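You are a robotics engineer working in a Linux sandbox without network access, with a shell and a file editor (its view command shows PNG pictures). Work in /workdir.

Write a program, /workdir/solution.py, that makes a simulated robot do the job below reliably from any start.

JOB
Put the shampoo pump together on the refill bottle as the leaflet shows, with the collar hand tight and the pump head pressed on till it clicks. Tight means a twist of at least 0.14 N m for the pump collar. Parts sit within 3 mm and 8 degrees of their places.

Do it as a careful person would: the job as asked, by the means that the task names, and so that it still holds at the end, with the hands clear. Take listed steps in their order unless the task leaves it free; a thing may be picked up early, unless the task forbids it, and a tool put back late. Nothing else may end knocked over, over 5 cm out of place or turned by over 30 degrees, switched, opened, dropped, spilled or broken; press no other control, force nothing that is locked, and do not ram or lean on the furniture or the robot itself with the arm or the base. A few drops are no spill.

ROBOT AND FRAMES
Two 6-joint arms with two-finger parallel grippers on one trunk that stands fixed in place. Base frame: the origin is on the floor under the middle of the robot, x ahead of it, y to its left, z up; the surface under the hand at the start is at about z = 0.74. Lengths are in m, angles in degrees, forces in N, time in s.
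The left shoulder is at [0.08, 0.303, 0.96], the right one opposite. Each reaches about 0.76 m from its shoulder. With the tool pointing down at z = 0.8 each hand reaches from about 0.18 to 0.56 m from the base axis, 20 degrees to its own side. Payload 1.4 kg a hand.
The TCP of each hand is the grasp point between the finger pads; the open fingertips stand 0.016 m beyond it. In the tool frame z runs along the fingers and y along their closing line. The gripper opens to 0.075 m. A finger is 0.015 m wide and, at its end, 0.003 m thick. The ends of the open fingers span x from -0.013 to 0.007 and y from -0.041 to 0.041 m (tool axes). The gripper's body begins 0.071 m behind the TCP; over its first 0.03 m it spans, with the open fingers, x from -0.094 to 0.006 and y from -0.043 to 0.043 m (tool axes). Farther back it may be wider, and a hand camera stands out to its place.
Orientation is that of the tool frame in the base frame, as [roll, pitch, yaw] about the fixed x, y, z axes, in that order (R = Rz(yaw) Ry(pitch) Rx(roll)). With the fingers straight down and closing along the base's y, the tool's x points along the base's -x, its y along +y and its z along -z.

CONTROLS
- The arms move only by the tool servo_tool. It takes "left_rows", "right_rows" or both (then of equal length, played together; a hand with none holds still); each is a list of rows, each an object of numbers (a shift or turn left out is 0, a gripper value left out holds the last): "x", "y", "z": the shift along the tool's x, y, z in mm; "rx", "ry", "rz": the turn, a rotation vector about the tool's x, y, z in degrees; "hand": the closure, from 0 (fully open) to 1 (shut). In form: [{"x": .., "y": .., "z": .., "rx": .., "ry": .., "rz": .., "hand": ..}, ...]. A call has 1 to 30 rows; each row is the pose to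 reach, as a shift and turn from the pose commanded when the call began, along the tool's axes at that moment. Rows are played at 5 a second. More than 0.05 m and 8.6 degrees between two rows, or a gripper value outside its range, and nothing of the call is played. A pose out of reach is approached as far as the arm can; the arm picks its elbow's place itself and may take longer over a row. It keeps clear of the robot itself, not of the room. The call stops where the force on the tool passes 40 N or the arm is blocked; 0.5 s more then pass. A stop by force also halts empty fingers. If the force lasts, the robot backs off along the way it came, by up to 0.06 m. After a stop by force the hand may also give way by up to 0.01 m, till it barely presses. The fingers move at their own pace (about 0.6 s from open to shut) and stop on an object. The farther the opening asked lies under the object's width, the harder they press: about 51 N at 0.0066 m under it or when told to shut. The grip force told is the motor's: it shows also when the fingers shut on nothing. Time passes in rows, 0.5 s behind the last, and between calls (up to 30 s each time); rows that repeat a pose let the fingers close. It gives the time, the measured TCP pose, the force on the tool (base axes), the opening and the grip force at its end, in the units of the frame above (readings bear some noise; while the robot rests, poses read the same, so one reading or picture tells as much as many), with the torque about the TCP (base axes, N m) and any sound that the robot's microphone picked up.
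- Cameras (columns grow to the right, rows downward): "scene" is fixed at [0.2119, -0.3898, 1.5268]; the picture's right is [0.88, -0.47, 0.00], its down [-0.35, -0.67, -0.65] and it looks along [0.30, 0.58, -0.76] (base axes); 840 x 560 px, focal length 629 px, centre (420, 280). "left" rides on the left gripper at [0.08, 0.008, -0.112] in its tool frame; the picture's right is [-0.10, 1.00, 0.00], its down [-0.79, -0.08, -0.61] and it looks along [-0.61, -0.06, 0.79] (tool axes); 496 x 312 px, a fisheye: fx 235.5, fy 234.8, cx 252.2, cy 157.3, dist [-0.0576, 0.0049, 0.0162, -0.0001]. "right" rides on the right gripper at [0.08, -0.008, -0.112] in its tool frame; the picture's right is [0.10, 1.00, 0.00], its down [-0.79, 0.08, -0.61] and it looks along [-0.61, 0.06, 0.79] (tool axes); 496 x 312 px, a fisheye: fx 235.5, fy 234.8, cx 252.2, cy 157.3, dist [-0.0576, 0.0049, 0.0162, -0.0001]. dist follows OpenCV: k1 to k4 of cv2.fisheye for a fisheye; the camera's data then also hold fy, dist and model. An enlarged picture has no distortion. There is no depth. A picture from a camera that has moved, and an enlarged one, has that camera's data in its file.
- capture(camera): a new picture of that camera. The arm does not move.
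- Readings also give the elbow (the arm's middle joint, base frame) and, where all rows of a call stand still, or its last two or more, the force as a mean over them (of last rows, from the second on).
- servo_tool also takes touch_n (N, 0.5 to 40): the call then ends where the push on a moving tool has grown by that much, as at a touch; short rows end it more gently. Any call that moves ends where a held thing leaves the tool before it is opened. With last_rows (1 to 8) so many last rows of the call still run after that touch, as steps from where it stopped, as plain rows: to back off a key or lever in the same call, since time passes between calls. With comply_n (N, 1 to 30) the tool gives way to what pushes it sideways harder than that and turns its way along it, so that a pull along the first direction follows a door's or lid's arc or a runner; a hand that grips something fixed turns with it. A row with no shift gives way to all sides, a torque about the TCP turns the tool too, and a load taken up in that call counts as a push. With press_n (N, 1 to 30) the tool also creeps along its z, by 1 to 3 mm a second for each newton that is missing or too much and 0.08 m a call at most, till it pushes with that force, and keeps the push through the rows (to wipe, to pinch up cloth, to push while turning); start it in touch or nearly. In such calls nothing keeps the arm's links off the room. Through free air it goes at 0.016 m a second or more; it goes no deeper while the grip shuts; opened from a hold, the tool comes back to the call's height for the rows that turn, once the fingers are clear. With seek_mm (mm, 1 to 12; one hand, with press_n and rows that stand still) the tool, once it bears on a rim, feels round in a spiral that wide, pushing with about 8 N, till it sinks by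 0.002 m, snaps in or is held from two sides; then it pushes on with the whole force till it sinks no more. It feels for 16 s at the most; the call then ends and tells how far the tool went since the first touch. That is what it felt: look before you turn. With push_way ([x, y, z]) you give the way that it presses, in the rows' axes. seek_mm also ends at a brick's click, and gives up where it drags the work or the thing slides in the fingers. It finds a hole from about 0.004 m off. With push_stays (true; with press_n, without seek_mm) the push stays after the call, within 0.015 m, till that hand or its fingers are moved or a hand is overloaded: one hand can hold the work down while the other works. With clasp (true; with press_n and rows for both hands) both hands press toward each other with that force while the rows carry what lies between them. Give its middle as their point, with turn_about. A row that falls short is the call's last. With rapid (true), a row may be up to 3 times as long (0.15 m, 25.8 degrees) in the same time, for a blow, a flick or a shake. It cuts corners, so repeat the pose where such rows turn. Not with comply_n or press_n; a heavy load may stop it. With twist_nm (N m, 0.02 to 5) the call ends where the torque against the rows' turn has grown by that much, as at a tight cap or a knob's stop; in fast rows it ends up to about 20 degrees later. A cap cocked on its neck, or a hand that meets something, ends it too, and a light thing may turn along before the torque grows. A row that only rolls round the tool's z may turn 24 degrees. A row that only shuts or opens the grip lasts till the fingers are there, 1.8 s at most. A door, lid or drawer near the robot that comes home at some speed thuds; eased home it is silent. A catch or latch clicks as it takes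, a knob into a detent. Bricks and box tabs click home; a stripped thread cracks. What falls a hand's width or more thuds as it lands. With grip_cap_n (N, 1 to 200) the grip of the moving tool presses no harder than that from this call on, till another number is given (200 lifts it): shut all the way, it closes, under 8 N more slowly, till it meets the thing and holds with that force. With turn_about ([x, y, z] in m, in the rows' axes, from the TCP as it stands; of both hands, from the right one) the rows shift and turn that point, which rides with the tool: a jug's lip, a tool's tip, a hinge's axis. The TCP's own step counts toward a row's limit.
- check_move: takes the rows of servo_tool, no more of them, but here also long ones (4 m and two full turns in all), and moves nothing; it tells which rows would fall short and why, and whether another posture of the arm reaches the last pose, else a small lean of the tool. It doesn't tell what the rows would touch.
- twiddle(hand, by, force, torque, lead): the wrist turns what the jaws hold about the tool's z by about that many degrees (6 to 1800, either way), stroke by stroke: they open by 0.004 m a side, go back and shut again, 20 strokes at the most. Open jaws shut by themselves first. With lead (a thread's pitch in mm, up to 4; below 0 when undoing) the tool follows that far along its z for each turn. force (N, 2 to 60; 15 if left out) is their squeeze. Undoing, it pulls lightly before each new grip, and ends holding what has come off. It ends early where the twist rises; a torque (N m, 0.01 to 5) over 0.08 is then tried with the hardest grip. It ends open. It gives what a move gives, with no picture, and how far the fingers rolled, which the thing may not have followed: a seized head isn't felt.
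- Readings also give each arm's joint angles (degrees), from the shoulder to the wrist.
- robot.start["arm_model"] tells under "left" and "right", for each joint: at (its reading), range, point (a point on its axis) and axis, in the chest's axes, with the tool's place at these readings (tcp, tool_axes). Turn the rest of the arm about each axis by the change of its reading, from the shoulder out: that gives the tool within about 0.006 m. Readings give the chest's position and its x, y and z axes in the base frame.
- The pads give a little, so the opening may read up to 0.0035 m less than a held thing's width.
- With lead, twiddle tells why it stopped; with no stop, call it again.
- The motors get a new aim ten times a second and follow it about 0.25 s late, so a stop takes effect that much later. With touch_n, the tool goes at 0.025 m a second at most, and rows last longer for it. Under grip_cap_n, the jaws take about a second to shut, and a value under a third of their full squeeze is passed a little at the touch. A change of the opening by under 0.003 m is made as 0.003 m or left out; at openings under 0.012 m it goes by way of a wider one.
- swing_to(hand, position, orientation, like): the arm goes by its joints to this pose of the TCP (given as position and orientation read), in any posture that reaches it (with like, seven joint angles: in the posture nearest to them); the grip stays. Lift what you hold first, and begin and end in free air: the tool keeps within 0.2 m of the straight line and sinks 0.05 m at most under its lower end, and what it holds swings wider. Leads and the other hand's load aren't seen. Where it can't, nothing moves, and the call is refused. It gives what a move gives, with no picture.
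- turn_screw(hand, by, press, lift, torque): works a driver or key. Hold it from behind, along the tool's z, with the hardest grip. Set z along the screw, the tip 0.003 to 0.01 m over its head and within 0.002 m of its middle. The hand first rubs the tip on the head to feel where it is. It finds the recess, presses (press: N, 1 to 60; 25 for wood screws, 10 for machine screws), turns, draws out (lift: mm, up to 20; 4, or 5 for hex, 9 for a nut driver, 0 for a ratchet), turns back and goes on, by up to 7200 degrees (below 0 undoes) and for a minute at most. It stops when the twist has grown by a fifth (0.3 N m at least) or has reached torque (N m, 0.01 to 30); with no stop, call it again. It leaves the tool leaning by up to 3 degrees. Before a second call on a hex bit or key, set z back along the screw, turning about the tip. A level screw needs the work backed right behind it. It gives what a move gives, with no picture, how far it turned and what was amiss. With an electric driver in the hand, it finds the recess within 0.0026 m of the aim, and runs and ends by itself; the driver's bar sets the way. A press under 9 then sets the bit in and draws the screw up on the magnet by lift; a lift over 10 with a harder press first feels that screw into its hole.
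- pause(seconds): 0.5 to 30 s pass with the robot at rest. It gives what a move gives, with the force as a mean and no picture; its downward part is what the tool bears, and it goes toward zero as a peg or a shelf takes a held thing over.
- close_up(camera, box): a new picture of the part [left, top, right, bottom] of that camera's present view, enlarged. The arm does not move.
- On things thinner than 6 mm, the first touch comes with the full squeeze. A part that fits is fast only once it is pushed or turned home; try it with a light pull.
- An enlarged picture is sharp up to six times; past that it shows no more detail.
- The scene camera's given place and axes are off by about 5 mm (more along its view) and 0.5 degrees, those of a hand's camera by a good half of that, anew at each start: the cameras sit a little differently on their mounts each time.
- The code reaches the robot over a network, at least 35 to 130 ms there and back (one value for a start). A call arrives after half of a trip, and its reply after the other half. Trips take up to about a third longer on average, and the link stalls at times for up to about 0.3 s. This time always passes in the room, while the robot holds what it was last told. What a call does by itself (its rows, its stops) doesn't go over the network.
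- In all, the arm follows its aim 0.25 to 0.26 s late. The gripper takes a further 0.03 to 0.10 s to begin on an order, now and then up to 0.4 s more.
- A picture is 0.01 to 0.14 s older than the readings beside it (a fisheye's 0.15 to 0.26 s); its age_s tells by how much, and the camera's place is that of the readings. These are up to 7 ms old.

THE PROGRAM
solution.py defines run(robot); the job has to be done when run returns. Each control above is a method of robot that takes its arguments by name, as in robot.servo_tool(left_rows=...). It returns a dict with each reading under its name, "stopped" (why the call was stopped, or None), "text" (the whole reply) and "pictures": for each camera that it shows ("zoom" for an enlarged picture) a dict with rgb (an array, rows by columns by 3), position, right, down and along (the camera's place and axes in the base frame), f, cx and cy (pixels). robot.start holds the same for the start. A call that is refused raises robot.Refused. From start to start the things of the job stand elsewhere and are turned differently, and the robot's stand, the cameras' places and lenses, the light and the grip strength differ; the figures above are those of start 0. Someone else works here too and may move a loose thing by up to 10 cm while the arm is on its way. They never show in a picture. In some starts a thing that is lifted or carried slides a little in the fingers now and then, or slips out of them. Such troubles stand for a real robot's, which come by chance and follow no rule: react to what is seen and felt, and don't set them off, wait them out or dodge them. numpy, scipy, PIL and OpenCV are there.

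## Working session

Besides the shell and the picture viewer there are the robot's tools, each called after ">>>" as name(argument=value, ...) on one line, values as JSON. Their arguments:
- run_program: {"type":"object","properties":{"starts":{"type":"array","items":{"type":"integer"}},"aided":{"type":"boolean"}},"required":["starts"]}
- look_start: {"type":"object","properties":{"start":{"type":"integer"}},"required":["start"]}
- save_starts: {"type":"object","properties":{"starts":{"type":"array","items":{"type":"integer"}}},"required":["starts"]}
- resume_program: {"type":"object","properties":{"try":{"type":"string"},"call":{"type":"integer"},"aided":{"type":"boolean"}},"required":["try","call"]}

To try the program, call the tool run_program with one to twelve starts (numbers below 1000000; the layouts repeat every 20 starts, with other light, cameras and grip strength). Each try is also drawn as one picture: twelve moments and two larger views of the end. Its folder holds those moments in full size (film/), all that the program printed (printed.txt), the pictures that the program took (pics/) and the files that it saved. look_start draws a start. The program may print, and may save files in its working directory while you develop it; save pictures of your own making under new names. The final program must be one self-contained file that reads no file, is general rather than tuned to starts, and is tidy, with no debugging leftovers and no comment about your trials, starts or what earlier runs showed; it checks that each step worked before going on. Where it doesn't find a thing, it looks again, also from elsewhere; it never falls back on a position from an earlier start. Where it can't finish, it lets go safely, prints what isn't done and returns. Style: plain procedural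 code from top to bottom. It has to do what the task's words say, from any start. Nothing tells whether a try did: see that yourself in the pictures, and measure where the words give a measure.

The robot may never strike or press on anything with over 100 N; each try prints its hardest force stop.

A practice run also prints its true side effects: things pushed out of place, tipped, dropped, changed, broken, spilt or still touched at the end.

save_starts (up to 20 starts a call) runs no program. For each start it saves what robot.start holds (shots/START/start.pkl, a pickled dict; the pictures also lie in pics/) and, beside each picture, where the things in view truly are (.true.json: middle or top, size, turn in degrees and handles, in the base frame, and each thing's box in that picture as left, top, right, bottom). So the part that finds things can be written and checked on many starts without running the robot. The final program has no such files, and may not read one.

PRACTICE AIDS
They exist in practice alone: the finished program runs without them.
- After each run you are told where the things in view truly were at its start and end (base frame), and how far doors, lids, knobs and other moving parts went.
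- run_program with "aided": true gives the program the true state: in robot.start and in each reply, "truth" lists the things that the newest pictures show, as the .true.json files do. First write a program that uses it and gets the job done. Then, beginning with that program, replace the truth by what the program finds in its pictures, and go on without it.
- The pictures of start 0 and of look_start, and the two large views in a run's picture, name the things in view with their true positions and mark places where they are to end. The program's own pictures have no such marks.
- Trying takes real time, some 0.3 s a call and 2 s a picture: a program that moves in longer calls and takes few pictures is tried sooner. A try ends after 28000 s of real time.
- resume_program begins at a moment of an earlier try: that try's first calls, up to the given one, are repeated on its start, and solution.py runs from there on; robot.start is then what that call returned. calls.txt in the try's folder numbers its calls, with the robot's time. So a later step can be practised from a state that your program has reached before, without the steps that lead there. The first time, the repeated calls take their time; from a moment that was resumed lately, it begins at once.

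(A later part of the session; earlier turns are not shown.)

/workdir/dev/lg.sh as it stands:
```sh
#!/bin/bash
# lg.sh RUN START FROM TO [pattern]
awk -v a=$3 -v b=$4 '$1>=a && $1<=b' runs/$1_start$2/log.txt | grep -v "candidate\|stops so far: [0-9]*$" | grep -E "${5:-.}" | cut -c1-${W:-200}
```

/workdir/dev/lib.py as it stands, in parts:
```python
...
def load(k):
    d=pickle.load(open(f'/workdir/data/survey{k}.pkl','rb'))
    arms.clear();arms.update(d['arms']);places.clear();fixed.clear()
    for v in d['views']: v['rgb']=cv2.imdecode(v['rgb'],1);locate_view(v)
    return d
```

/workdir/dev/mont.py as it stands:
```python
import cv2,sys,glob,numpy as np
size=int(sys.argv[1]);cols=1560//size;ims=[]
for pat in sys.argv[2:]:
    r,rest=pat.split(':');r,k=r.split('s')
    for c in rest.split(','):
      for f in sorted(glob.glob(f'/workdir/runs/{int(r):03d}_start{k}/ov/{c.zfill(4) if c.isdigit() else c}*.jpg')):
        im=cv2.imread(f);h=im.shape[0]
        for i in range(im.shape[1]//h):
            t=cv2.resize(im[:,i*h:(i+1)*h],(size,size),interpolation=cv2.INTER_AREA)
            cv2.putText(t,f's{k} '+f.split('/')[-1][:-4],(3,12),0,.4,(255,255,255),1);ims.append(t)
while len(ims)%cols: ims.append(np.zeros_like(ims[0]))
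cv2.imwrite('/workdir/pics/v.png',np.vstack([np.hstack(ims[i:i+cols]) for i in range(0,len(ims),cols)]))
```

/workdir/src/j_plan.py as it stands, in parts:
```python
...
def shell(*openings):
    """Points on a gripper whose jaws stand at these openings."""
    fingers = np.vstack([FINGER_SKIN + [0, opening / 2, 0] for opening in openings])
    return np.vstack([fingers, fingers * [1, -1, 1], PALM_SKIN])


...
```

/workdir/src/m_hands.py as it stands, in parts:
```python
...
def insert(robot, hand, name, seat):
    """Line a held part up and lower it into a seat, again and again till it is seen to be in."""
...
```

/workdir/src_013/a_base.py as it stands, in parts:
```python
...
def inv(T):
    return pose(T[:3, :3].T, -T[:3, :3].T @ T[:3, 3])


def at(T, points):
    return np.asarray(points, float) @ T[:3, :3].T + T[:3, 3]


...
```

View /workdir/pics/v.png

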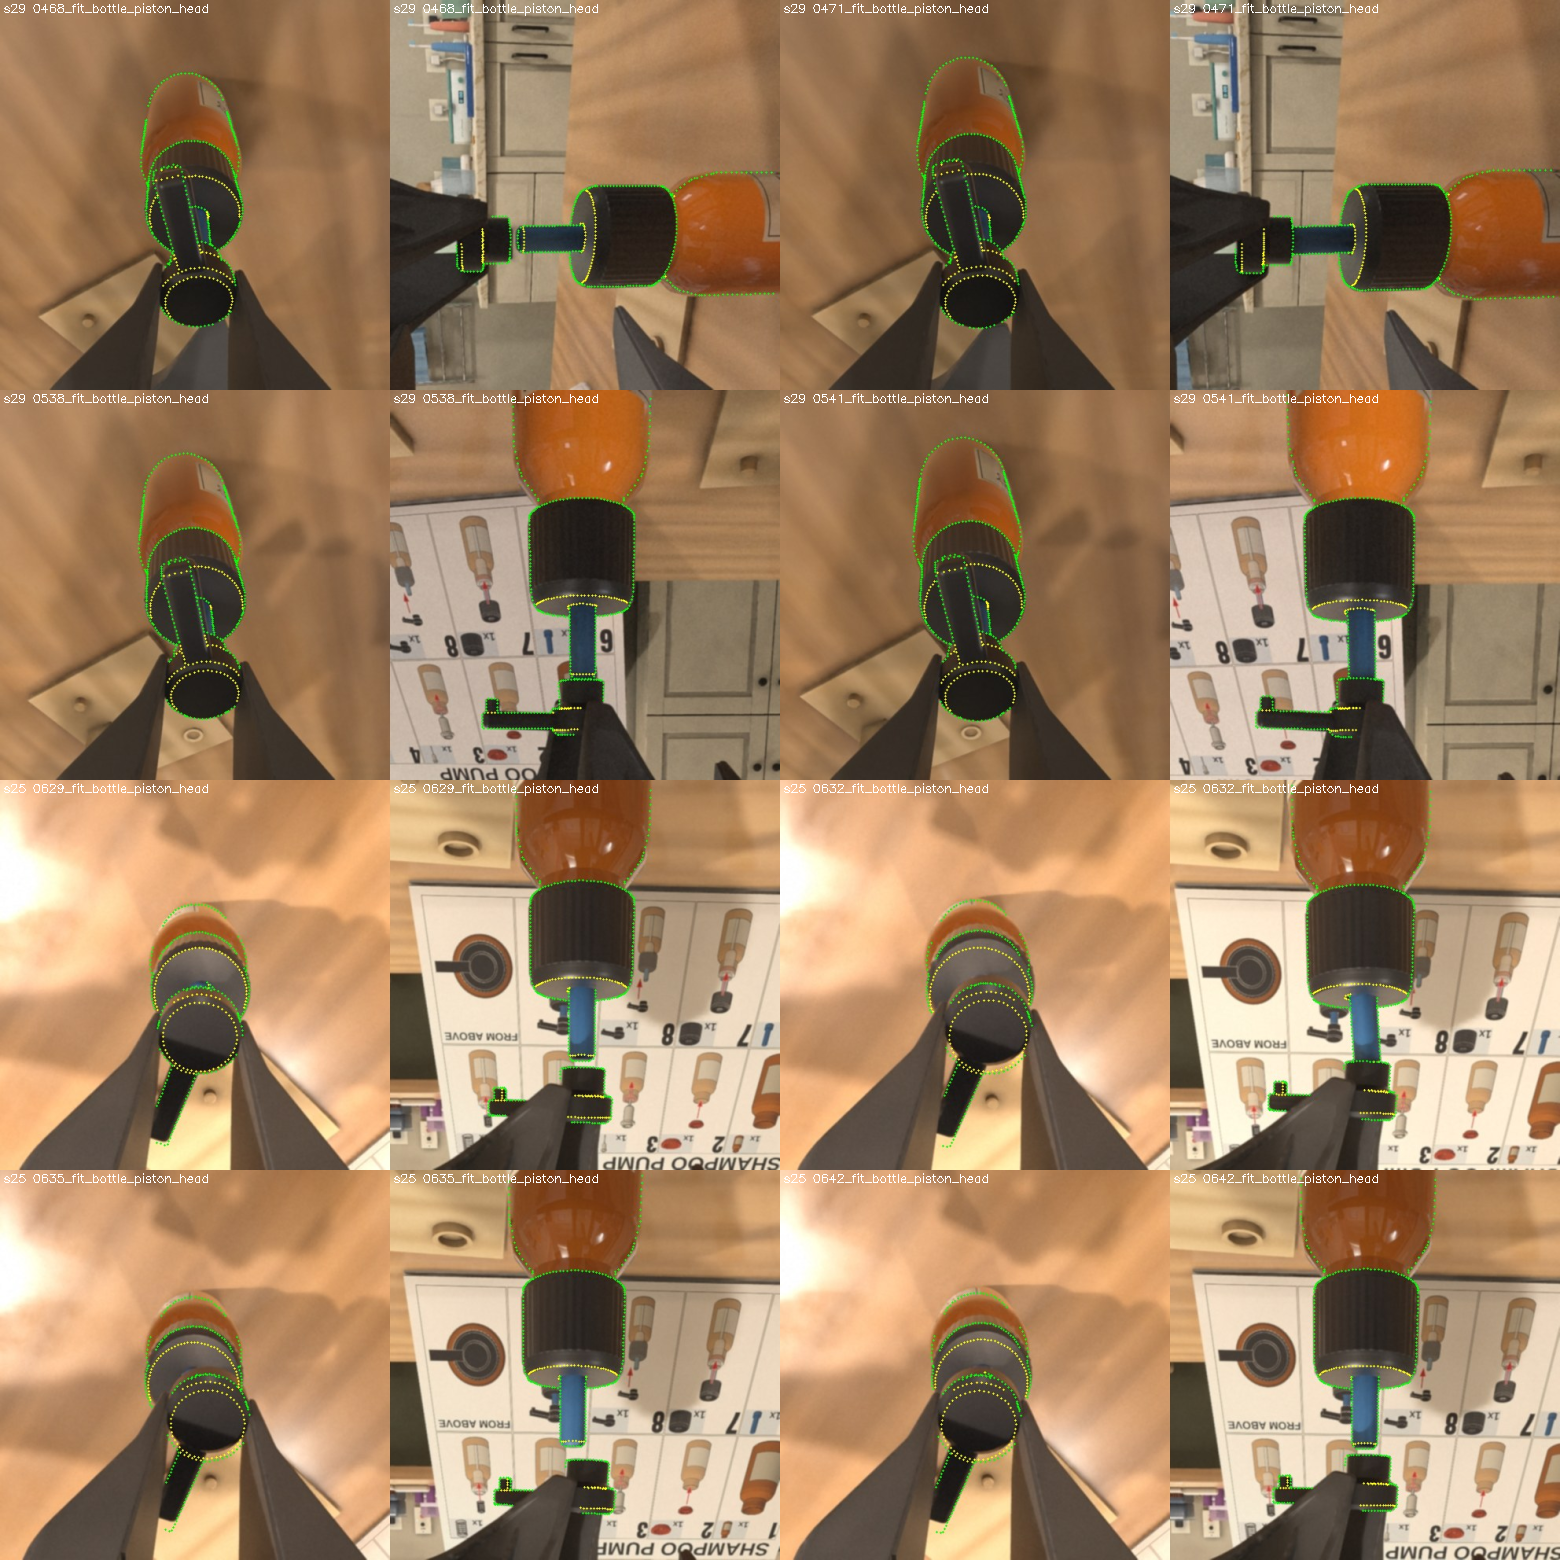

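```bash
cd /workdir; W=230 dev/lg.sh 015 21 82 230; python3 dev/mont.py 390 "015s21:0100,0102,0109,011,012"; ls runs/015_start21/ov | head -40 | tr '\n' ' '
```

```text
82 52s calibration 593 [  0   0  30 116 139 296 271 159  71 218 222  91 305  22 186  98 261 144 109  24] 0.18 [ 0.6  -0.06 -0.06 -2.38 -0.84  2.29 -0.1  -0.28 -0.59 -0.03  0.12  0.05 -0.63 -0.22 -0.44  0.07 -0.07 -0.  ] [ 0.25  0.
82 52s   board <[ 522.5 -207.5  740. ] z[0. 0. 1.] y-95> -95.00 1.74
82 52s   board <[515. 150. 740.] z[0. 0. 1.] y-84> -84.50 1.58
82 52s   next 0.69
82 52s found bottle <[528.5 -15.9 734.1] z[0.01 0.   1.  ] y120> 0.79
82 52s found collar <[ 566.1 -228.2  742.2] z[0.02 0.   1.  ] y-83> 0.88
82 52s found piston <[ 566.8 -303.9  744.9] z[-0.05 -0.99 -0.09] y124> 0.71
82 52s found seal <[580.6 245.8 738.7] z[0.15 0.31 0.94] y1> 0.75
82 52s found barrel <[416.8 158.1 760.5] z[ 0.53  0.84 -0.06] y138> 0.75
82 52s found head <[ 516.2 -143.5  741.4] z[ 0.01 -0.01  1.  ] y-35> 0.73
82 52s found spring <[511.7 227.8 743.5] z[-0.02  0.02  1.  ] y-151> 0.74
82 52s found ball <[467.4 313.2 735.7] z[0. 0. 1.] y-0> 0.48
82 52s level [ 5.4  -0.2  -0.03] {bottle: -0.62, collar: -0.11, piston: 1.32, seal: -1.38, barrel: -0.47, head: -0.82, spring: 0.05, ball: 0.51}
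82 52s survey errors {valve board: [ 1.5  -1.51 -0.  ], plunger board: [ 1.1   1.46 -0.  ], bottle: [ 0.17 -0.78 -0.38], collar: [-1.28  0.22  0.12], piston: [-1.25  1.54  1.17], seal: [-0.01 -0.05 -1.27], barrel: [ 0.53 -1.43  0.
82 52s CHECKPOINT survey
87 95s refit bottle 0.69 [ 1.    2.6   0.09 -0.    0.    0.  ]
89 97s refit bottle 0.76 [ 0.89  0.54  0.1  -0.    0.    0.  ]
90 99s at grasp [-0.26 -0.77 -1.41  0.04  0.11 -0.09]
91 101s gripped 37.20 34.30
91 101s carry 10 0
96 112s refit bottle 0.75 [ 1.9  -1.12  0.18 -0.    0.   -0.  ]
96 112s CHECKPOINT move_the_bottle_into_reach
97 116s grasp seal 16.24 [left, <[-3.4 -5.9 18.4] z[ 0.25  0.43 -0.87] y-120>, 37, 53.00]
100 122s refit seal 0.92 [-2.83  0.16 -0.99  0.17  0.63 -0.36]
102 124s refit seal 0.93 [ 2.3  -1.86  0.05  0.32 -0.43  0.08]
103 126s at grasp [ 2.46  0.15  1.9  -0.07 -0.5  -0.23]
104 128s gripped 36.00 11.80
107 141s watch True 9 [  7.15  29.89  96.09  58.5   23.31 -90.62] -0.98
109 141s compare seal {bottle: 0.88, seal: 0.80} [-2.98 -3.01  1.9   0.01 -0.03  0.  ] [-0.39 -0.55  0.81 -1.75 -0.25  1.28] cam [ 2.22 -1.1  -0.01]
109 141s   miss [-3.96 -3.01 -6.24] 1.83
115 149s compare seal {bottle: 0.84, seal: 0.82} [-0.42 -0.13  0.21 -0.   -0.   -0.  ] [-0.51 -0.07  0.24  0.06  0.12 -0.04] cam [ 1.91 -0.86  0.43]
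115 149s   miss [-0.33  0.34  0.66] 0.15
118 151s compare seal {bottle: 0.83, seal: 0.84} [ 0.5   1.07 -0.59 -0.03  0.01  0.  ] [-0.42 -0.07  0.13  0.03  0.19 -0.  ] cam [ 2.42  0.33 -0.09]
118 151s   lowered to 118 <[ -1.    0.6 125.1] z[ 0. -0.  1.] y-179> off 1.19 [0.60, -1.10, 5.60]
118 151s    TRUTH seal [377.   3. 870.] tilt 0 yaw 50.00 z [125. 136.] age 0 
118 151s    TRUTH bottle [378.   5. 801.] tilt 0 yaw -69.00 z [  0. 122.] age 0 err [ 0.41 -0.42  1.7 ] tilt 0.00 
121 153s compare seal {bottle: 0.82, seal: 0.82} [ 0.39 -0.16  0.69 -0.02  0.01  0.  ] [ 0.09 -0.02 -0.04 -0.09 -0.02  0.07] cam [ 2.8  -0.48  0.55]
121 153s   miss [0.86 0.47 2.76] 0.49
124 155s compare seal {bottle: 0.81, seal: 0.80} [-0.5  -0.73 -0.41 -0.01 -0.    0.  ] [ 0.12  0.01 -0.03  0.04 -0.03 -0.03] cam [ 1.46 -0.41 -0.13]
124 155s   lowered to 118 <[ -2.9  -0.7 125. ] z[0.01 0.01 1.  ] y-179> off 2.97 [0.30, -0.70, 4.10]
124 155s    TRUTH seal [380.   3. 871.] tilt 1 yaw 50.00 z [125. 137.] age 0 
124 155s    TRUTH bottle [379.   5. 801.] tilt 0 yaw -69.00 z [  0. 122.] age 0 err [-0.67 -1.24  1.98] tilt 0.00 
127 157s compare seal {bottle: 0.81, seal: 0.80} [-0.16 -0.76  1.07 -0.02  0.   -0.  ] [ 0.04 -0.02 -0.07 -0.04 -0.02  0.03] cam [ 2.15 -0.45  0.78]
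127 157s   miss [-1.82  0.77  0.59] 0.68
131 160s compare seal {bottle: 0.85, seal: 0.80} [-0.21  0.75 -0.6  -0.01  0.    0.  ] [-0.07 -0.    0.11 -0.02  0.01  0.01] cam [ 1.83 -0.36  0.04]
131 160s   miss [-0.35  1.27 -0.75] 0.12
136 165s compare seal {bottle: 0.84, seal: 0.82} [-0.15 -0.12 -0.06 -0.01  0.    0.  ] [-0.06  0.01  0.01  0.05  0.02 -0.04] cam [ 1.66 -0.26 -0.  ]
136 165s   miss [0.15 0.18 0.41] 0.21
139 168s compare seal {bottle: 0.83, seal: 0.83} [ 0.81  0.83 -0.71 -0.03  0.02  0.  ] [-0.19  0.    0.06  0.08  0.1  -0.05] cam [ 2.23  0.44 -0.29]
139 168s   lowered to 118 <[ -0.4   1.2 125.1] z[-0. -0.  1.] y-180> off 1.24 [-0.50, -2.00, 6.60]
139 168s    TRUTH seal [376.   4. 870.] tilt 0 yaw 49.00 z [125. 136.] age 0 
139 168s    TRUTH bottle [378.   5. 801.] tilt 0 yaw -69.00 z [  0. 122.] age 0 err [ 0.66 -0.39  1.68] tilt 0.00 
142 169s compare seal {bottle: 0.82, seal: 0.83} [-0.04 -0.21  0.87 -0.02 -0.    0.  ] [ 0.16  0.03 -0.05 -0.06 -0.07  0.03] cam [ 2.49 -0.34  0.51]
142 169s   miss [1.33 0.22 2.93] 0.19
148 177s compare seal {bottle: 0.84, seal: 0.82} [-0.06 -0.03 -0.22 -0.01  0.   -0.  ] [-0.07 -0.02  0.04 -0.01  0.03  0.01] cam [2.12 0.09 0.03]
148 177s   miss [-0.41 -0.26  0.37] 0.11
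151 179s compare seal {bottle: 0.75, seal: 0.82} [ 1.56 -3.31  0.57  0.02  0.02  0.  ] [-0.28 -0.    0.06 -0.06  0.13  0.04] cam [ 0.89 -0.67 -0.38]
151 179s   lowered to 118 <[ -2.   -0.7 125.5] z[0.03 0.01 1.  ] y-179> off 2.09 [-0.10, 0.10, 4.60]
151 179s    TRUTH seal [382.   1. 872.] tilt 2 yaw 50.00 z [126. 138.] age 0 
151 179s    TRUTH bottle [380.   3. 802.] tilt 3 yaw -69.00 z [  0. 125.] age 0 err [ 0.2 -1.9  1.9] tilt 0.00 
154 181s compare seal {bottle: 0.84, seal: 0.82} [-1.48  2.67 -0.06 -0.04 -0.01  0.  ] [ 0.65 -0.05 -0.28  0.04 -0.16 -0.02] cam [ 2.31 -0.48  0.53]
154 181s   miss [-3.09  2.03 -0.39] 1.05
157 182s compare seal {bottle: 0.84, seal: 0.80} [-0.89 -0.68 -0.39  0.   -0.01 -0.  ] [ 0.13  0.   -0.03  0.   -0.05 -0.  ] cam [ 1.47 -0.82  0.24]
157 182s   miss [-0.92 -0.31 -1.45] 0.19
160 185s compare seal {bottle: 0.82, seal: 0.84} [-0.53 -0.33 -0.54 -0.01 -0.   -0.  ] [-0.22  0.03  0.11  0.13  0.05 -0.1 ] cam [ 0.88 -0.4  -0.21]
160 185s   lowered to 118 <[ -1.7  -0.8 125. ] z[0. 0. 1.] y-179> off 1.86 [0.30, -0.90, 6.00]
160 185s    TRUTH seal [379.   3. 870.] tilt 1 yaw 50.00 z [125. 136.] age 0 
160 185s    TRUTH bottle [378.   5. 801.] tilt 0 yaw -69.00 z [  0. 122.] age 0 err [-0.77 -2.17  1.91] tilt 0.00 
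161 187s PROBLEM the seal does not go in
173 213s found bottle <[380.    1.1 741.5] z[0. 0. 1.] y102> 0.77
173 213s    TRUTH bottle [378.   5. 801.] tilt 0 yaw -69.00 z [  0. 122.] age 0 err [-0.05  1.59  1.51] tilt 0.00 
176 228s watch True 10 [ 1.01 50.62 89.95 82.9  18.1  89.81] -0.72
178 228s compare seal {bottle: 0.81, seal: 0.85} [ 0.04 -3.39  0.59  0.01  0.01 -0.  ] [ 0.2   0.04 -0.1   0.06  0.1  -0.04] cam [-1.43 -0.37  1.15]
178 228s   miss [-0.59 -1.12 -7.01] 0.29
185 237s compare seal {bottle: 0.82, seal: 0.86} [ 0.14  0.35  0.24 -0.01  0.01  0.  ] [-0.21 -0.01  0.08  0.    0.05  0.  ] cam [-1.36 -0.1   1.56]
185 237s   miss [-0.03  0.52  0.74] 0.08
188 240s compare seal {bottle: 0.72, seal: 0.85} [ 2.32 -1.03  0.48  0.03  0.02 -0.  ] [-0.53  0.04  0.27 -0.06  0.1   0.03] cam [-1.02  0.53  1.34]
188 240s   lowered to 118 <[ -2.2  -1.1 125.9] z[0.02 0.01 1.  ] y180> off 2.47 [-1.80, -0.90, 5.40]
188 240s    TRUTH seal [382.   1. 872.] tilt 2 yaw 48.00 z [126. 138.] age 0 
188 240s    TRUTH bottle [380.   3. 802.] tilt 2 yaw -69.00 z [ -1. 125.] age 0 err [ 0.57 -0.52  1.82] tilt 0.00 
191 242s compare seal {bottle: 0.85, seal: 0.86} [-0.99  2.13 -0.38 -0.03  0.01 -0.  ] [ 0.42 -0.06 -0.24 -0.   -0.06  0.01] cam [-0.14  1.48  0.86]
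191 242s   miss [-2.17  1.31  2.95] 0.71
194 243s compare seal {bottle: 0.81, seal: 0.86} [-0.49 -0.87  0.11  0.    0.    0.  ] [ 0.14  0.02 -0.07  0.08  0.   -0.06] cam [-0.83  0.47  1.27]
194 243s   miss [-0.05 -0.83  1.01] 0.34
197 245s compare seal {bottle: 0.83, seal: 0.85} [ 1.   -0.87  0.02  0.01  0.02 -0.  ] [-0.39  0.03  0.23 -0.07  0.03  0.04] cam [-0.67  0.78  0.78]
197 245s   lowered to 118 <[ -2.2  -0.9 125.7] z[0.02 0.01 1.  ] y-180> off 2.37 [-1.10, 0.00, 4.10]
197 245s    TRUTH seal [381.   2. 872.] tilt 1 yaw 49.00 z [126. 138.] age 0 
197 245s    TRUTH bottle [379.   4. 802.] tilt 1 yaw -69.00 z [  0. 123.] age 0 err [ 1.16 -1.09  1.58] tilt 0.00 
200 247s compare seal {bottle: 0.86, seal: 0.84} [-0.67  1.33 -0.   -0.02  0.02 -0.  ] [ 0.4  -0.02 -0.21  0.08 -0.04 -0.05] cam [-0.28  0.86  1.35]
200 247s   miss [-1.72  1.61  0.57] 0.57
205 252s compare seal {bottle: 0.79, seal: 0.84} [-0.58 -0.13 -0.15  0.    0.   -0.  ] [ 0.17 -0.02 -0.11  0.04  0.03 -0.02] cam [-0.57  0.51  1.22]
205 252s   miss [-0.72  0.12 -1.05] 0.10
208 255s compare seal {bottle: 0.81, seal: 0.86} [-0.79 -0.64 -0.52 -0.    0.01  0.  ] [-0.09  0.02  0.12 -0.13 -0.07  0.09] cam [-1.59  0.43  0.28]
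208 255s   lowered to 118 <[ -1.    0.4 124.9] z[ 0.01 -0.    1.  ] y180> off 1.04 [-0.50, 0.60, 4.90]
208 255s    TRUTH seal [378.   3. 871.] tilt 1 yaw 49.00 z [125. 136.] age 0 
208 255s    TRUTH bottle [378.   5. 801.] tilt 0 yaw -69.00 z [  0. 122.] age 0 err [ 0.19 -1.51  1.9 ] tilt 0.00 
211 256s compare seal {bottle: 0.83, seal: 0.86} [ 0.31 -0.06  0.8  -0.02  0.02 -0.  ] [-0.12  0.02  0.05  0.09  0.07 -0.07] cam [-1.08  0.31  1.24]
211 256s   miss [1.06 0.29 3.37] 0.47
216 262s compare seal {bottle: 0.82, seal: 0.87} [-0.09  0.27 -0.2  -0.    0.01  0.  ] [-0.09  0.    0.06  0.01 -0.   -0.01] cam [-1.14  0.24  1.25]
216 262s   miss [ 0.12 -0.   -0.21] 0.07
219 264s compare seal {bottle: 0.83, seal: 0.87} [ 0.63  0.41 -0.42 -0.02  0.02  0.  ] [-0.04 -0.06 -0.09 -0.11  0.09  0.1 ] cam [-0.64  0.65  0.74]
219 264s   lowered to 118 <[ -1.2   0.6 124.9] z[ 0.01 -0.    1.  ] y180> off 1.36 [-0.60, -0.90, 6.30]
219 264s    TRUTH seal [378.   3. 871.] tilt 0 yaw 48.00 z [125. 136.] age 0 
219 264s    TRUTH bottle [378.   5. 801.] tilt 0 yaw -69.00 z [  0. 122.] age 0 err [ 1.13 -0.79  2.08] tilt 0.00 
222 266s compare seal {bottle: 0.83, seal: 0.88} [ 0.34 -0.    0.7  -0.02  0.02 -0.  ] [ 0.08  0.04  0.05  0.08 -0.07 -0.07] cam [-0.32  0.89  1.37]
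222 266s   miss [0.56 0.64 3.46] 0.24
225 268s compare seal {bottle: 0.81, seal: 0.86} [ 0.02  0.55 -0.62 -0.01  0.02  0.  ] [-0.09 -0.01 -0.01 -0.05  0.05  0.04] cam [-0.37  1.19  0.75]
225 268s   lowered to 118 <[ -2.2   0.1 124.9] z[0.01 0.   1.  ] y179> off 2.19 [-1.00, -0.90, 5.50]
225 268s    TRUTH seal [379.   3. 871.] tilt 1 yaw 48.00 z [125. 136.] age 0 
225 268s    TRUTH bottle [378.   5. 801.] tilt 0 yaw -69.00 z [  0. 122.] age 0 err [ 1.56 -0.17  2.16] tilt 0.00 
226 270s PROBLEM the seal does not go in
0087_fit_bottle.jpg 0087_fit_bottle.pkl 0089_fit_bottle.jpg 0089_fit_bottle.pkl 0096_fit_bottle.jpg 0096_fit_bottle.pkl 0100_fit_seal.jpg 0100_fit_seal.pkl 0102_fit_seal.jpg 0102_fit_seal.pkl 0109_fit_bottle_seal.jpg 0109_fit_bottle_seal.pkl 0115_fit_bottle_seal.jpg 0115_fit_bottle_seal.pkl 0118_fit_bottle_seal.jpg 0118_fit_bottle_seal.pkl 0121_fit_bottle_seal.jpg 0121_fit_bottle_seal.pkl 0124_fit_bottle_seal.jpg 0124_fit_bottle_seal.pkl 0127_fit_bottle_seal.jpg 0127_fit_bottle_seal.pkl 0131_fit_bottle_seal.jpg 0131_fit_bottle_seal.pkl 0136_fit_bottle_seal.jpg 0136_fit_bottle_seal.pkl 0139_fit_bottle_seal.jpg 0139_fit_bottle_seal.pkl 0142_fit_bottle_seal.jpg 0142_fit_bottle_seal.pkl 0148_fit_bottle_seal.jpg 0148_fit_bottle_seal.pkl 0151_fit_bottle_seal.jpg 0151_fit_bottle_seal.pkl 0154_fit_bottle_seal.jpg 0154_fit_bottle_seal.pkl 0157_fit_bottle_seal.jpg 0157_fit_bottle_seal.pkl 0160_fit_bottle_seal.jpg 0160_fit_bottle_seal.pkl 
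```

```bash
cd /workdir; python3 dev/mont.py 520 "015s21:0102,0115,0118,0219" ; python3 - <<'E'
import cv2,numpy as np
im=cv2.imread('/workdir/pics/v.png');print(im.shape)
E
```

```text
(1560, 1560, 3)
```

View /workdir/pics/v.png

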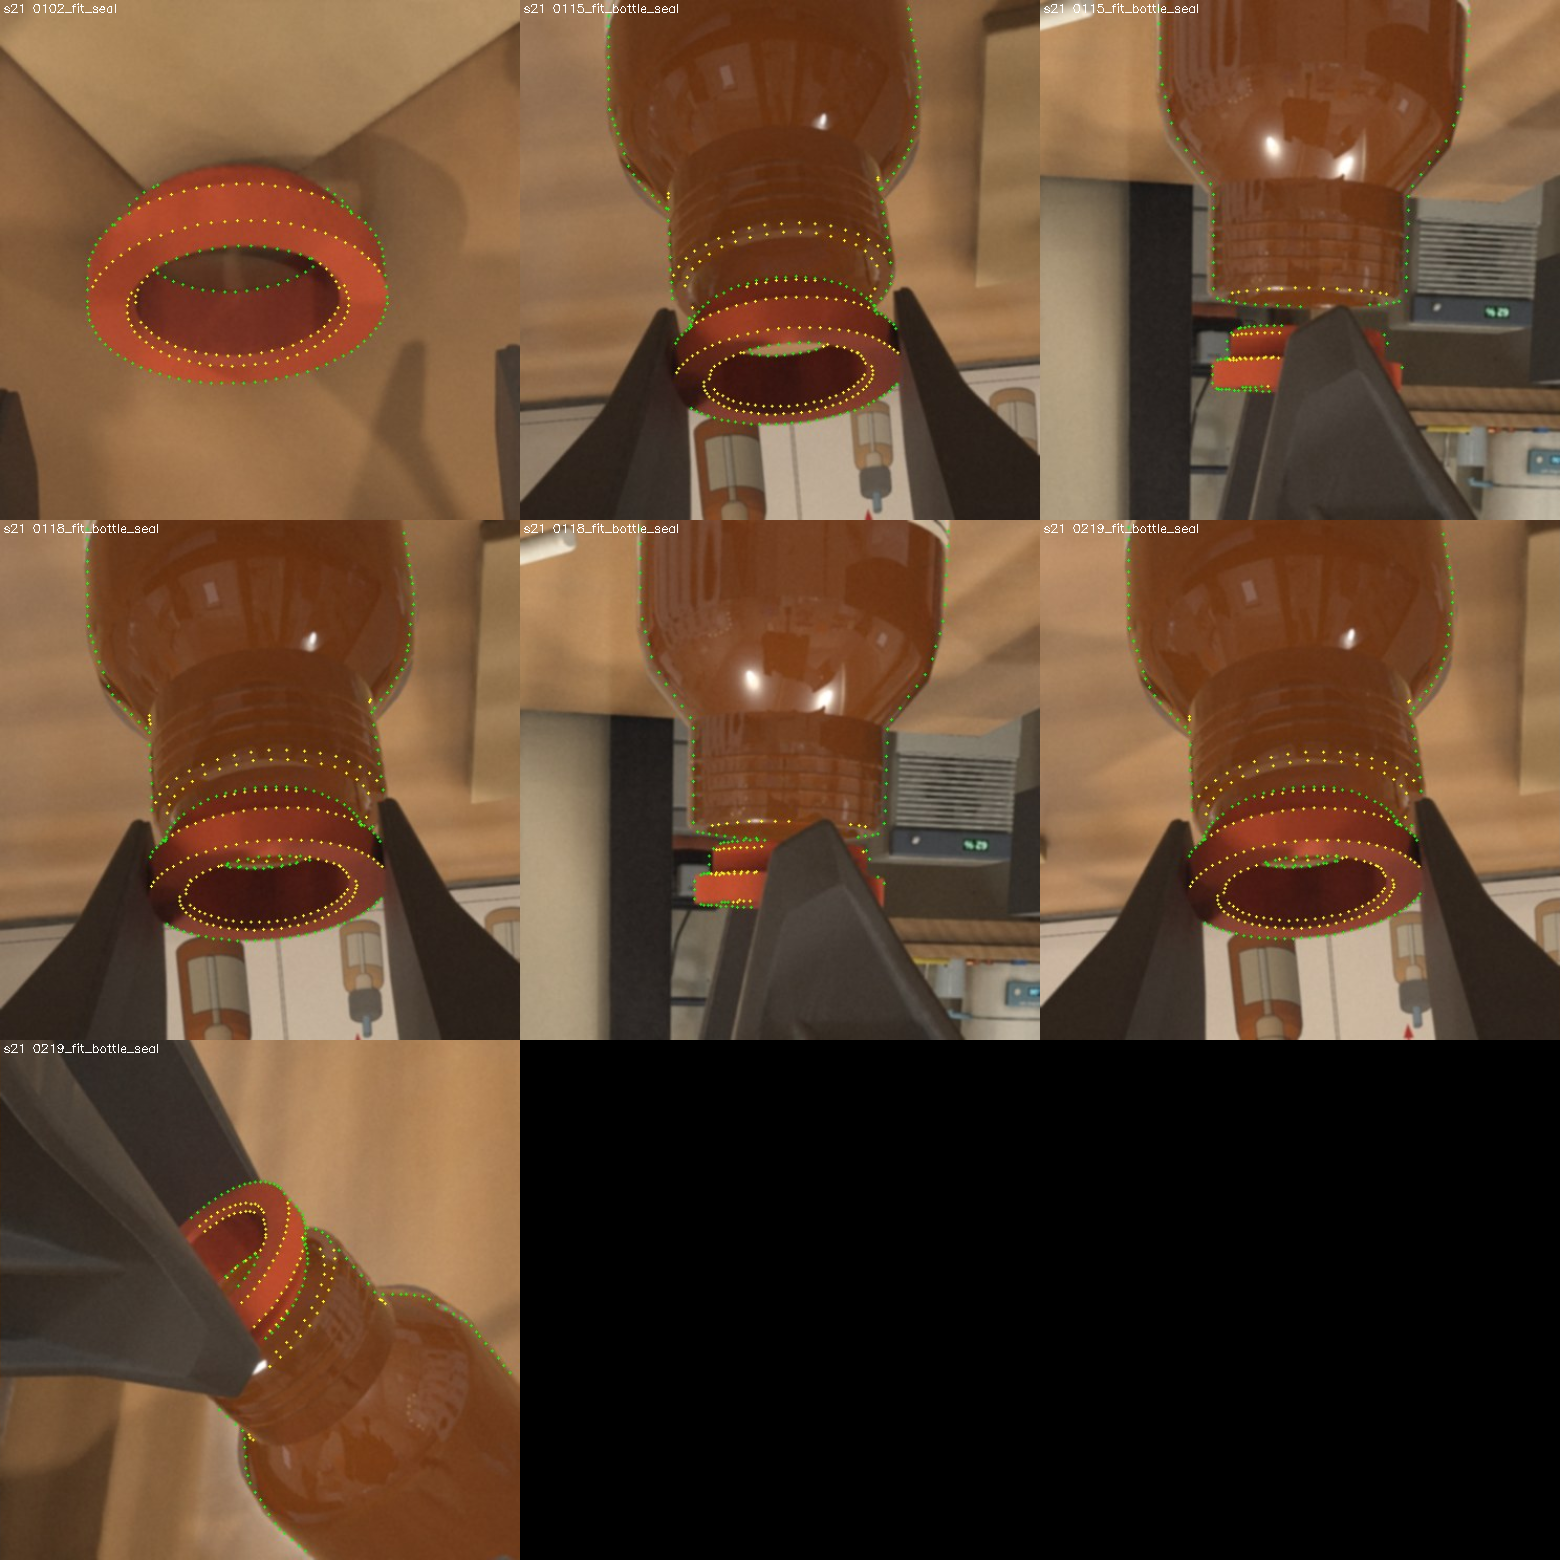

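```bash
cd /workdir; cat dev/lib.py dev/q1.py | head -60; cat > dev/u1.py <<'E'
import sys,pickle,glob
sys.path.insert(0,'/workdir/dev')
from lib import *
for k in (20,21,22,23,24,25,27,28,29,31,33,36):
    fs=sorted(glob.glob(f'/workdir/runs/015_start{k}/ov/*fit_bottle_seal.pkl'))
    for f in fs[1:3]:
        d=pickle.load(open(f,'rb'))
        for h,a in d['arms'].items():
            if 'seal' in a['holds']:
                G=inv(a['holds']['seal']);p=at(G,shell(a['opening']))
                i=p[:,2].argmin()
                print(k,f[-28:-4],'tcp',G[:3,3].round(1),'z',G[:3,2].round(2),'x',G[:3,0].round(2),'lowest',p[i].round(1),'corner',at(G,[[-13,0,16],[7,0,16]])[:,2].round(1),a['opening'])
E
python3 dev/u1.py; for s in 20 22 23 24 25 27 28 29 31 33 36; do echo $s; W=150 dev/lg.sh 015 $s 96 184 "lowered to 11[68]|TRUTH seal" | head -4; done
```

```text
import glob,pickle,sys,os,time
for f in sorted(glob.glob('/workdir/src/*.py')): exec(compile(open(f).read(),f,'exec'))
np.set_printoptions(precision=2,suppress=True,linewidth=200)
VERB='-v' in sys.argv
def fmt(a):
    if isinstance(a,np.ndarray) and a.shape==(4,4): return '<%s z%s>'%(a[:3,3].round(1),a[:3,2].round(2))
    if isinstance(a,(tuple,list)): return '['+' '.join(map(fmt,a))+']'
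    if isinstance(a,dict): return '{'+', '.join(f'{k}: {fmt(v)}' for k,v in a.items())+'}'
    return '%.2f'%a if isinstance(a,float) else str(a)
def log(*a):
    if VERB: print(*map(fmt,a))
def sheet(ims,name='/workdir/pics/v.png',cols=4,size=400):
    ims=[cv2.resize(i,(size,size),interpolation=cv2.INTER_AREA) for i in ims]
    while len(ims)%cols: ims.append(np.zeros_like(ims[0]))
    cv2.imwrite(name,np.vstack([np.hstack(ims[i:i+cols]) for i in range(0,len(ims),cols)])[...,::-1])
def dump(*a): pass
def overlay(view,things,cam=None,others=()):
    v=dict(view,T=view['T'] if cam is None else cam);im=cv2.resize(view['rgb'],None,fx=2,fy=2,interpolation=cv2.INTER_CUBIC)
    for body,T in things:
        p,t,a,free=visible_edges(v,body,T,[*view['hands'],*others,*[(b,U,0) for b,U in things if U is not T]])
        for u,f in zip(project(v,p),free): cv2.circle(im,tuple((u*2+.5).round().astype(int).tolist()),1,(0,255,0) if f else (255,255,0),-1)
    return im
NAMES={'bottle':'refill bottle','seal':'neck seal','barrel':'pump barrel','ball':'valve ball','spring':'pump spring','piston':'piston','collar':'pump collar','head':'pump head','valve board':'valve board','plunger board':'plunger board'}
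def load(k):
    d=pickle.load(open(f'/workdir/data/survey{k}.pkl','rb'))
    arms.clear();arms.update(d['arms']);places.clear();fixed.clear()
    for v in d['views']: v['rgb']=cv2.imdecode(v['rgb'],1);locate_view(v)
    return d
from lib import *
def loadov(f):
    d=pickle.load(open(f,'rb'));arms.clear();arms.update(d['arms']);places.clear();places.update(d['places']);built[:]=d['built'];fixed.clear()
    for v in d['views']: v['rgb']=cv2.imdecode(v['rgb'],1);locate_view(v)
    d['others']=[((POST if n=='post' else BODIES[n]),T,m) for n,T,m in d['others'] if n]
    return d
if __name__=='__main__':
    ims=[]
    for f in sys.argv[2:]:
        d=loadov(f)
        for v in d['views']:
            print(v['table'])
            ims+=[v['rgb'],np.repeat((likeness(sys.argv[1],v['rgb'],v['table'])*255).astype(np.uint8)[...,None],3,2)]
    sheet(ims,cols=6,size=260)
20 /ov/0114_fit_bottle_seal tcp [ 1.9 -0.1 18.2] z [-0.17 -0.   -0.99] x [ 0.99  0.   -0.17] lowest [ 3.6 18.5  2.1] corner [4.6 1.2] 35.7
20 /ov/0117_fit_bottle_seal tcp [ 1.9 -0.2 18.2] z [-0.17  0.   -0.99] x [ 0.99  0.01 -0.17] lowest [  3.7 -18.8   2.1] corner [4.6 1.2] 35.7
21 /ov/0115_fit_bottle_seal tcp [-3.3 -5.1 12.8] z [ 0.23  0.44 -0.87] x [-0.46 -0.74 -0.49] lowest [ 14.4 -11.2  -3.5] corner [ 5.3 -4.6] 36.0
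21 /ov/0118_fit_bottle_seal tcp [-3.1 -4.6 12.5] z [ 0.23  0.44 -0.87] x [-0.46 -0.74 -0.5 ] lowest [ 14.6 -10.7  -3.7] corner [ 5.1 -4.8] 36.0
22 /ov/0115_fit_bottle_seal tcp [-4.2  4.2 17.4] z [ 0.36 -0.36 -0.86] x [ 0.62 -0.6   0.51] lowest [11.8 14.4  1.8] corner [-3.   7.2] 35.7
22 /ov/0118_fit_bottle_seal tcp [-4.2  4.2 17.5] z [ 0.35 -0.36 -0.86] x [ 0.62 -0.6   0.5 ] lowest [11.8 14.4  1.8] corner [-2.9  7.2] 35.7
23 /ov/0115_fit_bottle_seal tcp [-0.2  0.5 17.6] z [ 0.   -0.01 -1.  ] x [ 0.   -1.    0.01] lowest [-19.    4.6   2.1] corner [1.5 1.6] 36.0
23 /ov/0118_fit_bottle_seal tcp [-0.2  0.5 17.7] z [ 0.   -0.01 -1.  ] x [-0.   -1.    0.01] lowest [-19.    4.6   2.1] corner [1.6 1.7] 36.0
24 /ov/0147_fit_bottle_seal tcp [ 5.9  5.6 16.4] z [-0.35 -0.36 -0.87] x [ 0.61  0.62 -0.5 ] lowest [-10.2  16.    0.7] corner [ 9. -1.] 36.0
24 /ov/0150_fit_bottle_seal tcp [ 5.8  5.4 16.3] z [-0.35 -0.36 -0.87] x [ 0.61  0.62 -0.5 ] lowest [-10.4  15.8   0.6] corner [ 8.9 -1.1] 36.0
25 /ov/0114_fit_bottle_seal tcp [ 0.4 -0.8 19.1] z [ 0.01 -0.01 -1.  ] x [ 0.26 -0.97  0.01] lowest [-19.1  -1.8   3.5] corner [3.  3.2] 36.7
25 /ov/0117_fit_bottle_seal tcp [ 0.4 -0.7 18.9] z [ 0.01 -0.01 -1.  ] x [ 0.26 -0.97  0.01] lowest [-19.1  -1.6   3.3] corner [2.8 3. ] 36.7
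27 /ov/0113_fit_bottle_seal tcp [-0.3 -0.1 18.9] z [ 0.17 -0.05 -0.99] x [ 0.95 -0.25  0.17] lowest [ 3.  18.5  2.9] corner [0.9 4.4] 36.1
27 /ov/0116_fit_bottle_seal tcp [-0.3 -0.2 18.8] z [ 0.16 -0.04 -0.99] x [ 0.95 -0.25  0.17] lowest [ 2.9 18.4  2.8] corner [0.9 4.2] 36.1
28 /ov/0114_fit_bottle_seal tcp [ 4.1  2.4 19.6] z [-0.14 -0.08 -0.99] x [ 0.86  0.49 -0.17] lowest [-3.7 19.6  3.6] corner [6.  2.7] 36.1
28 /ov/0117_fit_bottle_seal tcp [ 4.1  2.4 19.5] z [-0.14 -0.08 -0.99] x [ 0.86  0.49 -0.16] lowest [ 15.  -13.1   3.5] corner [5.9 2.6] 36.1
29 /ov/0114_fit_bottle_seal tcp [-0.4  0.6 18.5] z [ 0.09 -0.16 -0.98] x [ 0.49 -0.85  0.18] lowest [15.3 11.2  2.4] corner [0.4 4.1] 36.4
29 /ov/0117_fit_bottle_seal tcp [-0.4  0.6 18.6] z [ 0.09 -0.16 -0.98] x [ 0.49 -0.85  0.19] lowest [15.4 11.2  2.5] corner [0.4 4.2] 36.4
31 /ov/0116_fit_bottle_seal tcp [ 0.1 -0.4 20.4] z [-0.   -0.01 -1.  ] x [ 0.26 -0.97  0.  ] lowest [17.2  8.5  4.8] corner [4.3 4.4] 36.2
31 /ov/0119_fit_bottle_seal tcp [ 0.  -0.3 20.4] z [ 0.   -0.01 -1.  ] x [ 0.26 -0.97  0.01] lowest [-19.3  -1.2   4.8] corner [4.3 4.4] 36.2
33 /ov/0116_fit_bottle_seal tcp [ 0.8 -0.6 16.6] z [-0.  0. -1.] x [ 0.87 -0.5  -0.  ] lowest [ -5.  -19.3   1.1] corner [0.6 0.6] 36.7
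33 /ov/0119_fit_bottle_seal tcp [ 0.7 -0.6 16.5] z [-0.  0. -1.] x [ 0.87 -0.5  -0.  ] lowest [ -5.1 -19.3   0.9] corner [0.6 0.5] 36.7
36 /ov/0113_fit_bottle_seal tcp [ 2.6  0.5 18.6] z [ 0.01 -0.   -1.  ] x [0.97 0.26 0.01] lowest [-6.3 17.7  3. ] corner [2.5 2.6] 36.4
36 /ov/0117_fit_bottle_seal tcp [ 2.6  0.4 18.6] z [ 0.01  0.   -1.  ] x [0.97 0.26 0.01] lowest [  3.6 -19.    3. ] corner [2.5 2.6] 36.4
20
117 146s   lowered to 116.00 <[ -0.7  -0.9 119.8] z[0. 0. 1.] y90> off 1.16 [1.90, -1.20, 6.00]
117 146s    TRUTH seal [377. -10. 865.] tilt 0 yaw 141.00 z [119. 131.] age 0 
122 151s    TRUTH seal [377.  -9. 862.] tilt 0 yaw 140.00 z [116. 127.] age 0 err [-0.53 -0.51  0.8 ] tilt 0.14 
22
118 160s   lowered to 116.00 <[ -0.3  -0.5 120.4] z[-0.  0.  1.] y-0> off 0.62 [-2.00, -0.80, 5.00]
118 160s    TRUTH seal [378.   9. 866.] tilt 1 yaw 64.00 z [120. 132.] age 0 
123 164s    TRUTH seal [378.  10. 862.] tilt 0 yaw 77.00 z [116. 127.] age 0 err [ 0.47 -2.12  3.81] tilt 0.61 
23
118 159s   lowered to 116.00 <[ -0.2  -0.4 118.9] z[ 0. -0.  1.] y45> off 0.49 [0.30, -0.90, 5.20]
118 159s    TRUTH seal [373.   6. 864.] tilt 0 yaw 43.00 z [119. 130.] age 0 
123 163s    TRUTH seal [373.   7. 862.] tilt 0 yaw 43.00 z [116. 127.] age 0 err [ 1.2  -1.53  2.97] tilt 0.74 
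24
129 189s    TRUTH seal [518. 292. 753.] tilt 0 yaw -1.00 z [ 8. 19.] age 0 err [-1.42 -0.83  0.36] tilt 0.40 
150 231s   lowered to 116.00 <[ -2.3  -0.1 121.3] z[ 0.01 -0.02  1.  ] y59> off 2.28 [-1.20, -1.40, 6.30]
150 231s    TRUTH seal [383.  -5. 867.] tilt 1 yaw 26.00 z [122. 133.] age 0 
166 247s   lowered to 116.00 <[ -0.1  -1.2 121.3] z[0.   0.01 1.  ] y59> off 1.21 [0.20, -1.10, 5.60]
25
117 154s   lowered to 116.00 <[ -0.4   0.1 117.1] z[0. 0. 1.] y150> off 0.42 [2.80, -2.60, 4.60]
117 154s    TRUTH seal [385.  -2. 863.] tilt 0 yaw -10.00 z [117. 129.] age 0 
122 159s    TRUTH seal [384.  -2. 862.] tilt 0 yaw -10.00 z [116. 127.] age 0 err [-0.02  1.57  1.29] tilt 0.15 
27
116 155s   lowered to 116.00 <[ -0.4  -0.2 119.2] z[0.07 0.   1.  ] y0> off 0.44 [-1.10, 1.90, 2.40]
116 155s    TRUTH seal [379.  -1. 865.] tilt 4 yaw 40.00 z [118. 131.] age 0 
121 160s    TRUTH seal [379.  -1. 861.] tilt 0 yaw 41.00 z [116. 127.] age 0 err [-0.52 -1.03  1.12] tilt 0.30 
28
117 153s   lowered to 116.00 <[ -0.2  -0.4 118. ] z[-0.  0.  1.] y105> off 0.44 [0.10, -0.70, 3.40]
117 153s    TRUTH seal [389.   1. 863.] tilt 0 yaw 12.00 z [118. 129.] age 0 
122 157s    TRUTH seal [389.   1. 862.] tilt 0 yaw 12.00 z [116. 127.] age 0 err [-0.22 -0.    2.33] tilt 0.06 
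29
117 155s   lowered to 116.00 <[ -0.5  -0.  119.3] z[0.01 0.01 1.  ] y-60> off 0.50 [0.30, -2.20, 4.20]
117 155s    TRUTH seal [395.   1. 865.] tilt 1 yaw -5.00 z [119. 131.] age 0 
122 160s    TRUTH seal [394.   1. 862.] tilt 0 yaw -6.00 z [116. 127.] age 0 err [ 1.39 -2.57  3.35] tilt 0.67 
31
122 163s   lowered to 116.00 <[ -0.4  -0.4 116.2] z[0. 0. 1.] y135> off 0.59 [1.50, -1.00, 4.20]
122 163s    TRUTH seal [385.   0. 862.] tilt 0 yaw 35.00 z [116. 127.] age 0 
127 168s    TRUTH seal [384.   0. 862.] tilt 0 yaw 35.00 z [116. 127.] age 0 err [-2.21  0.02  2.02] tilt 0.29 
33
119 157s   lowered to 116.00 <[ -0.6  -0.6 120.2] z[0. 0. 1.] y75> off 0.84 [0.80, -1.70, 4.80]
119 157s    TRUTH seal [391.   7. 866.] tilt 1 yaw -161.00 z [120. 132.] age 0 
124 161s    TRUTH seal [389.   7. 861.] tilt 0 yaw -161.00 z [116. 127.] age 0 err [1.05 0.09 3.54] tilt 0.92 
36
120 155s   lowered to 116.00 <[ -0.4   0.6 117.2] z[ 0. -0.  1.] y89> off 0.73 [2.50, -2.30, 5.50]
120 155s    TRUTH seal [399.   6. 864.] tilt 1 yaw -78.00 z [118. 130.] age 0 
125 159s    TRUTH seal [399.   6. 862.] tilt 0 yaw -81.00 z [116. 127.] age 0 err [-0.92 -0.33  0.43] tilt 0.34 
```

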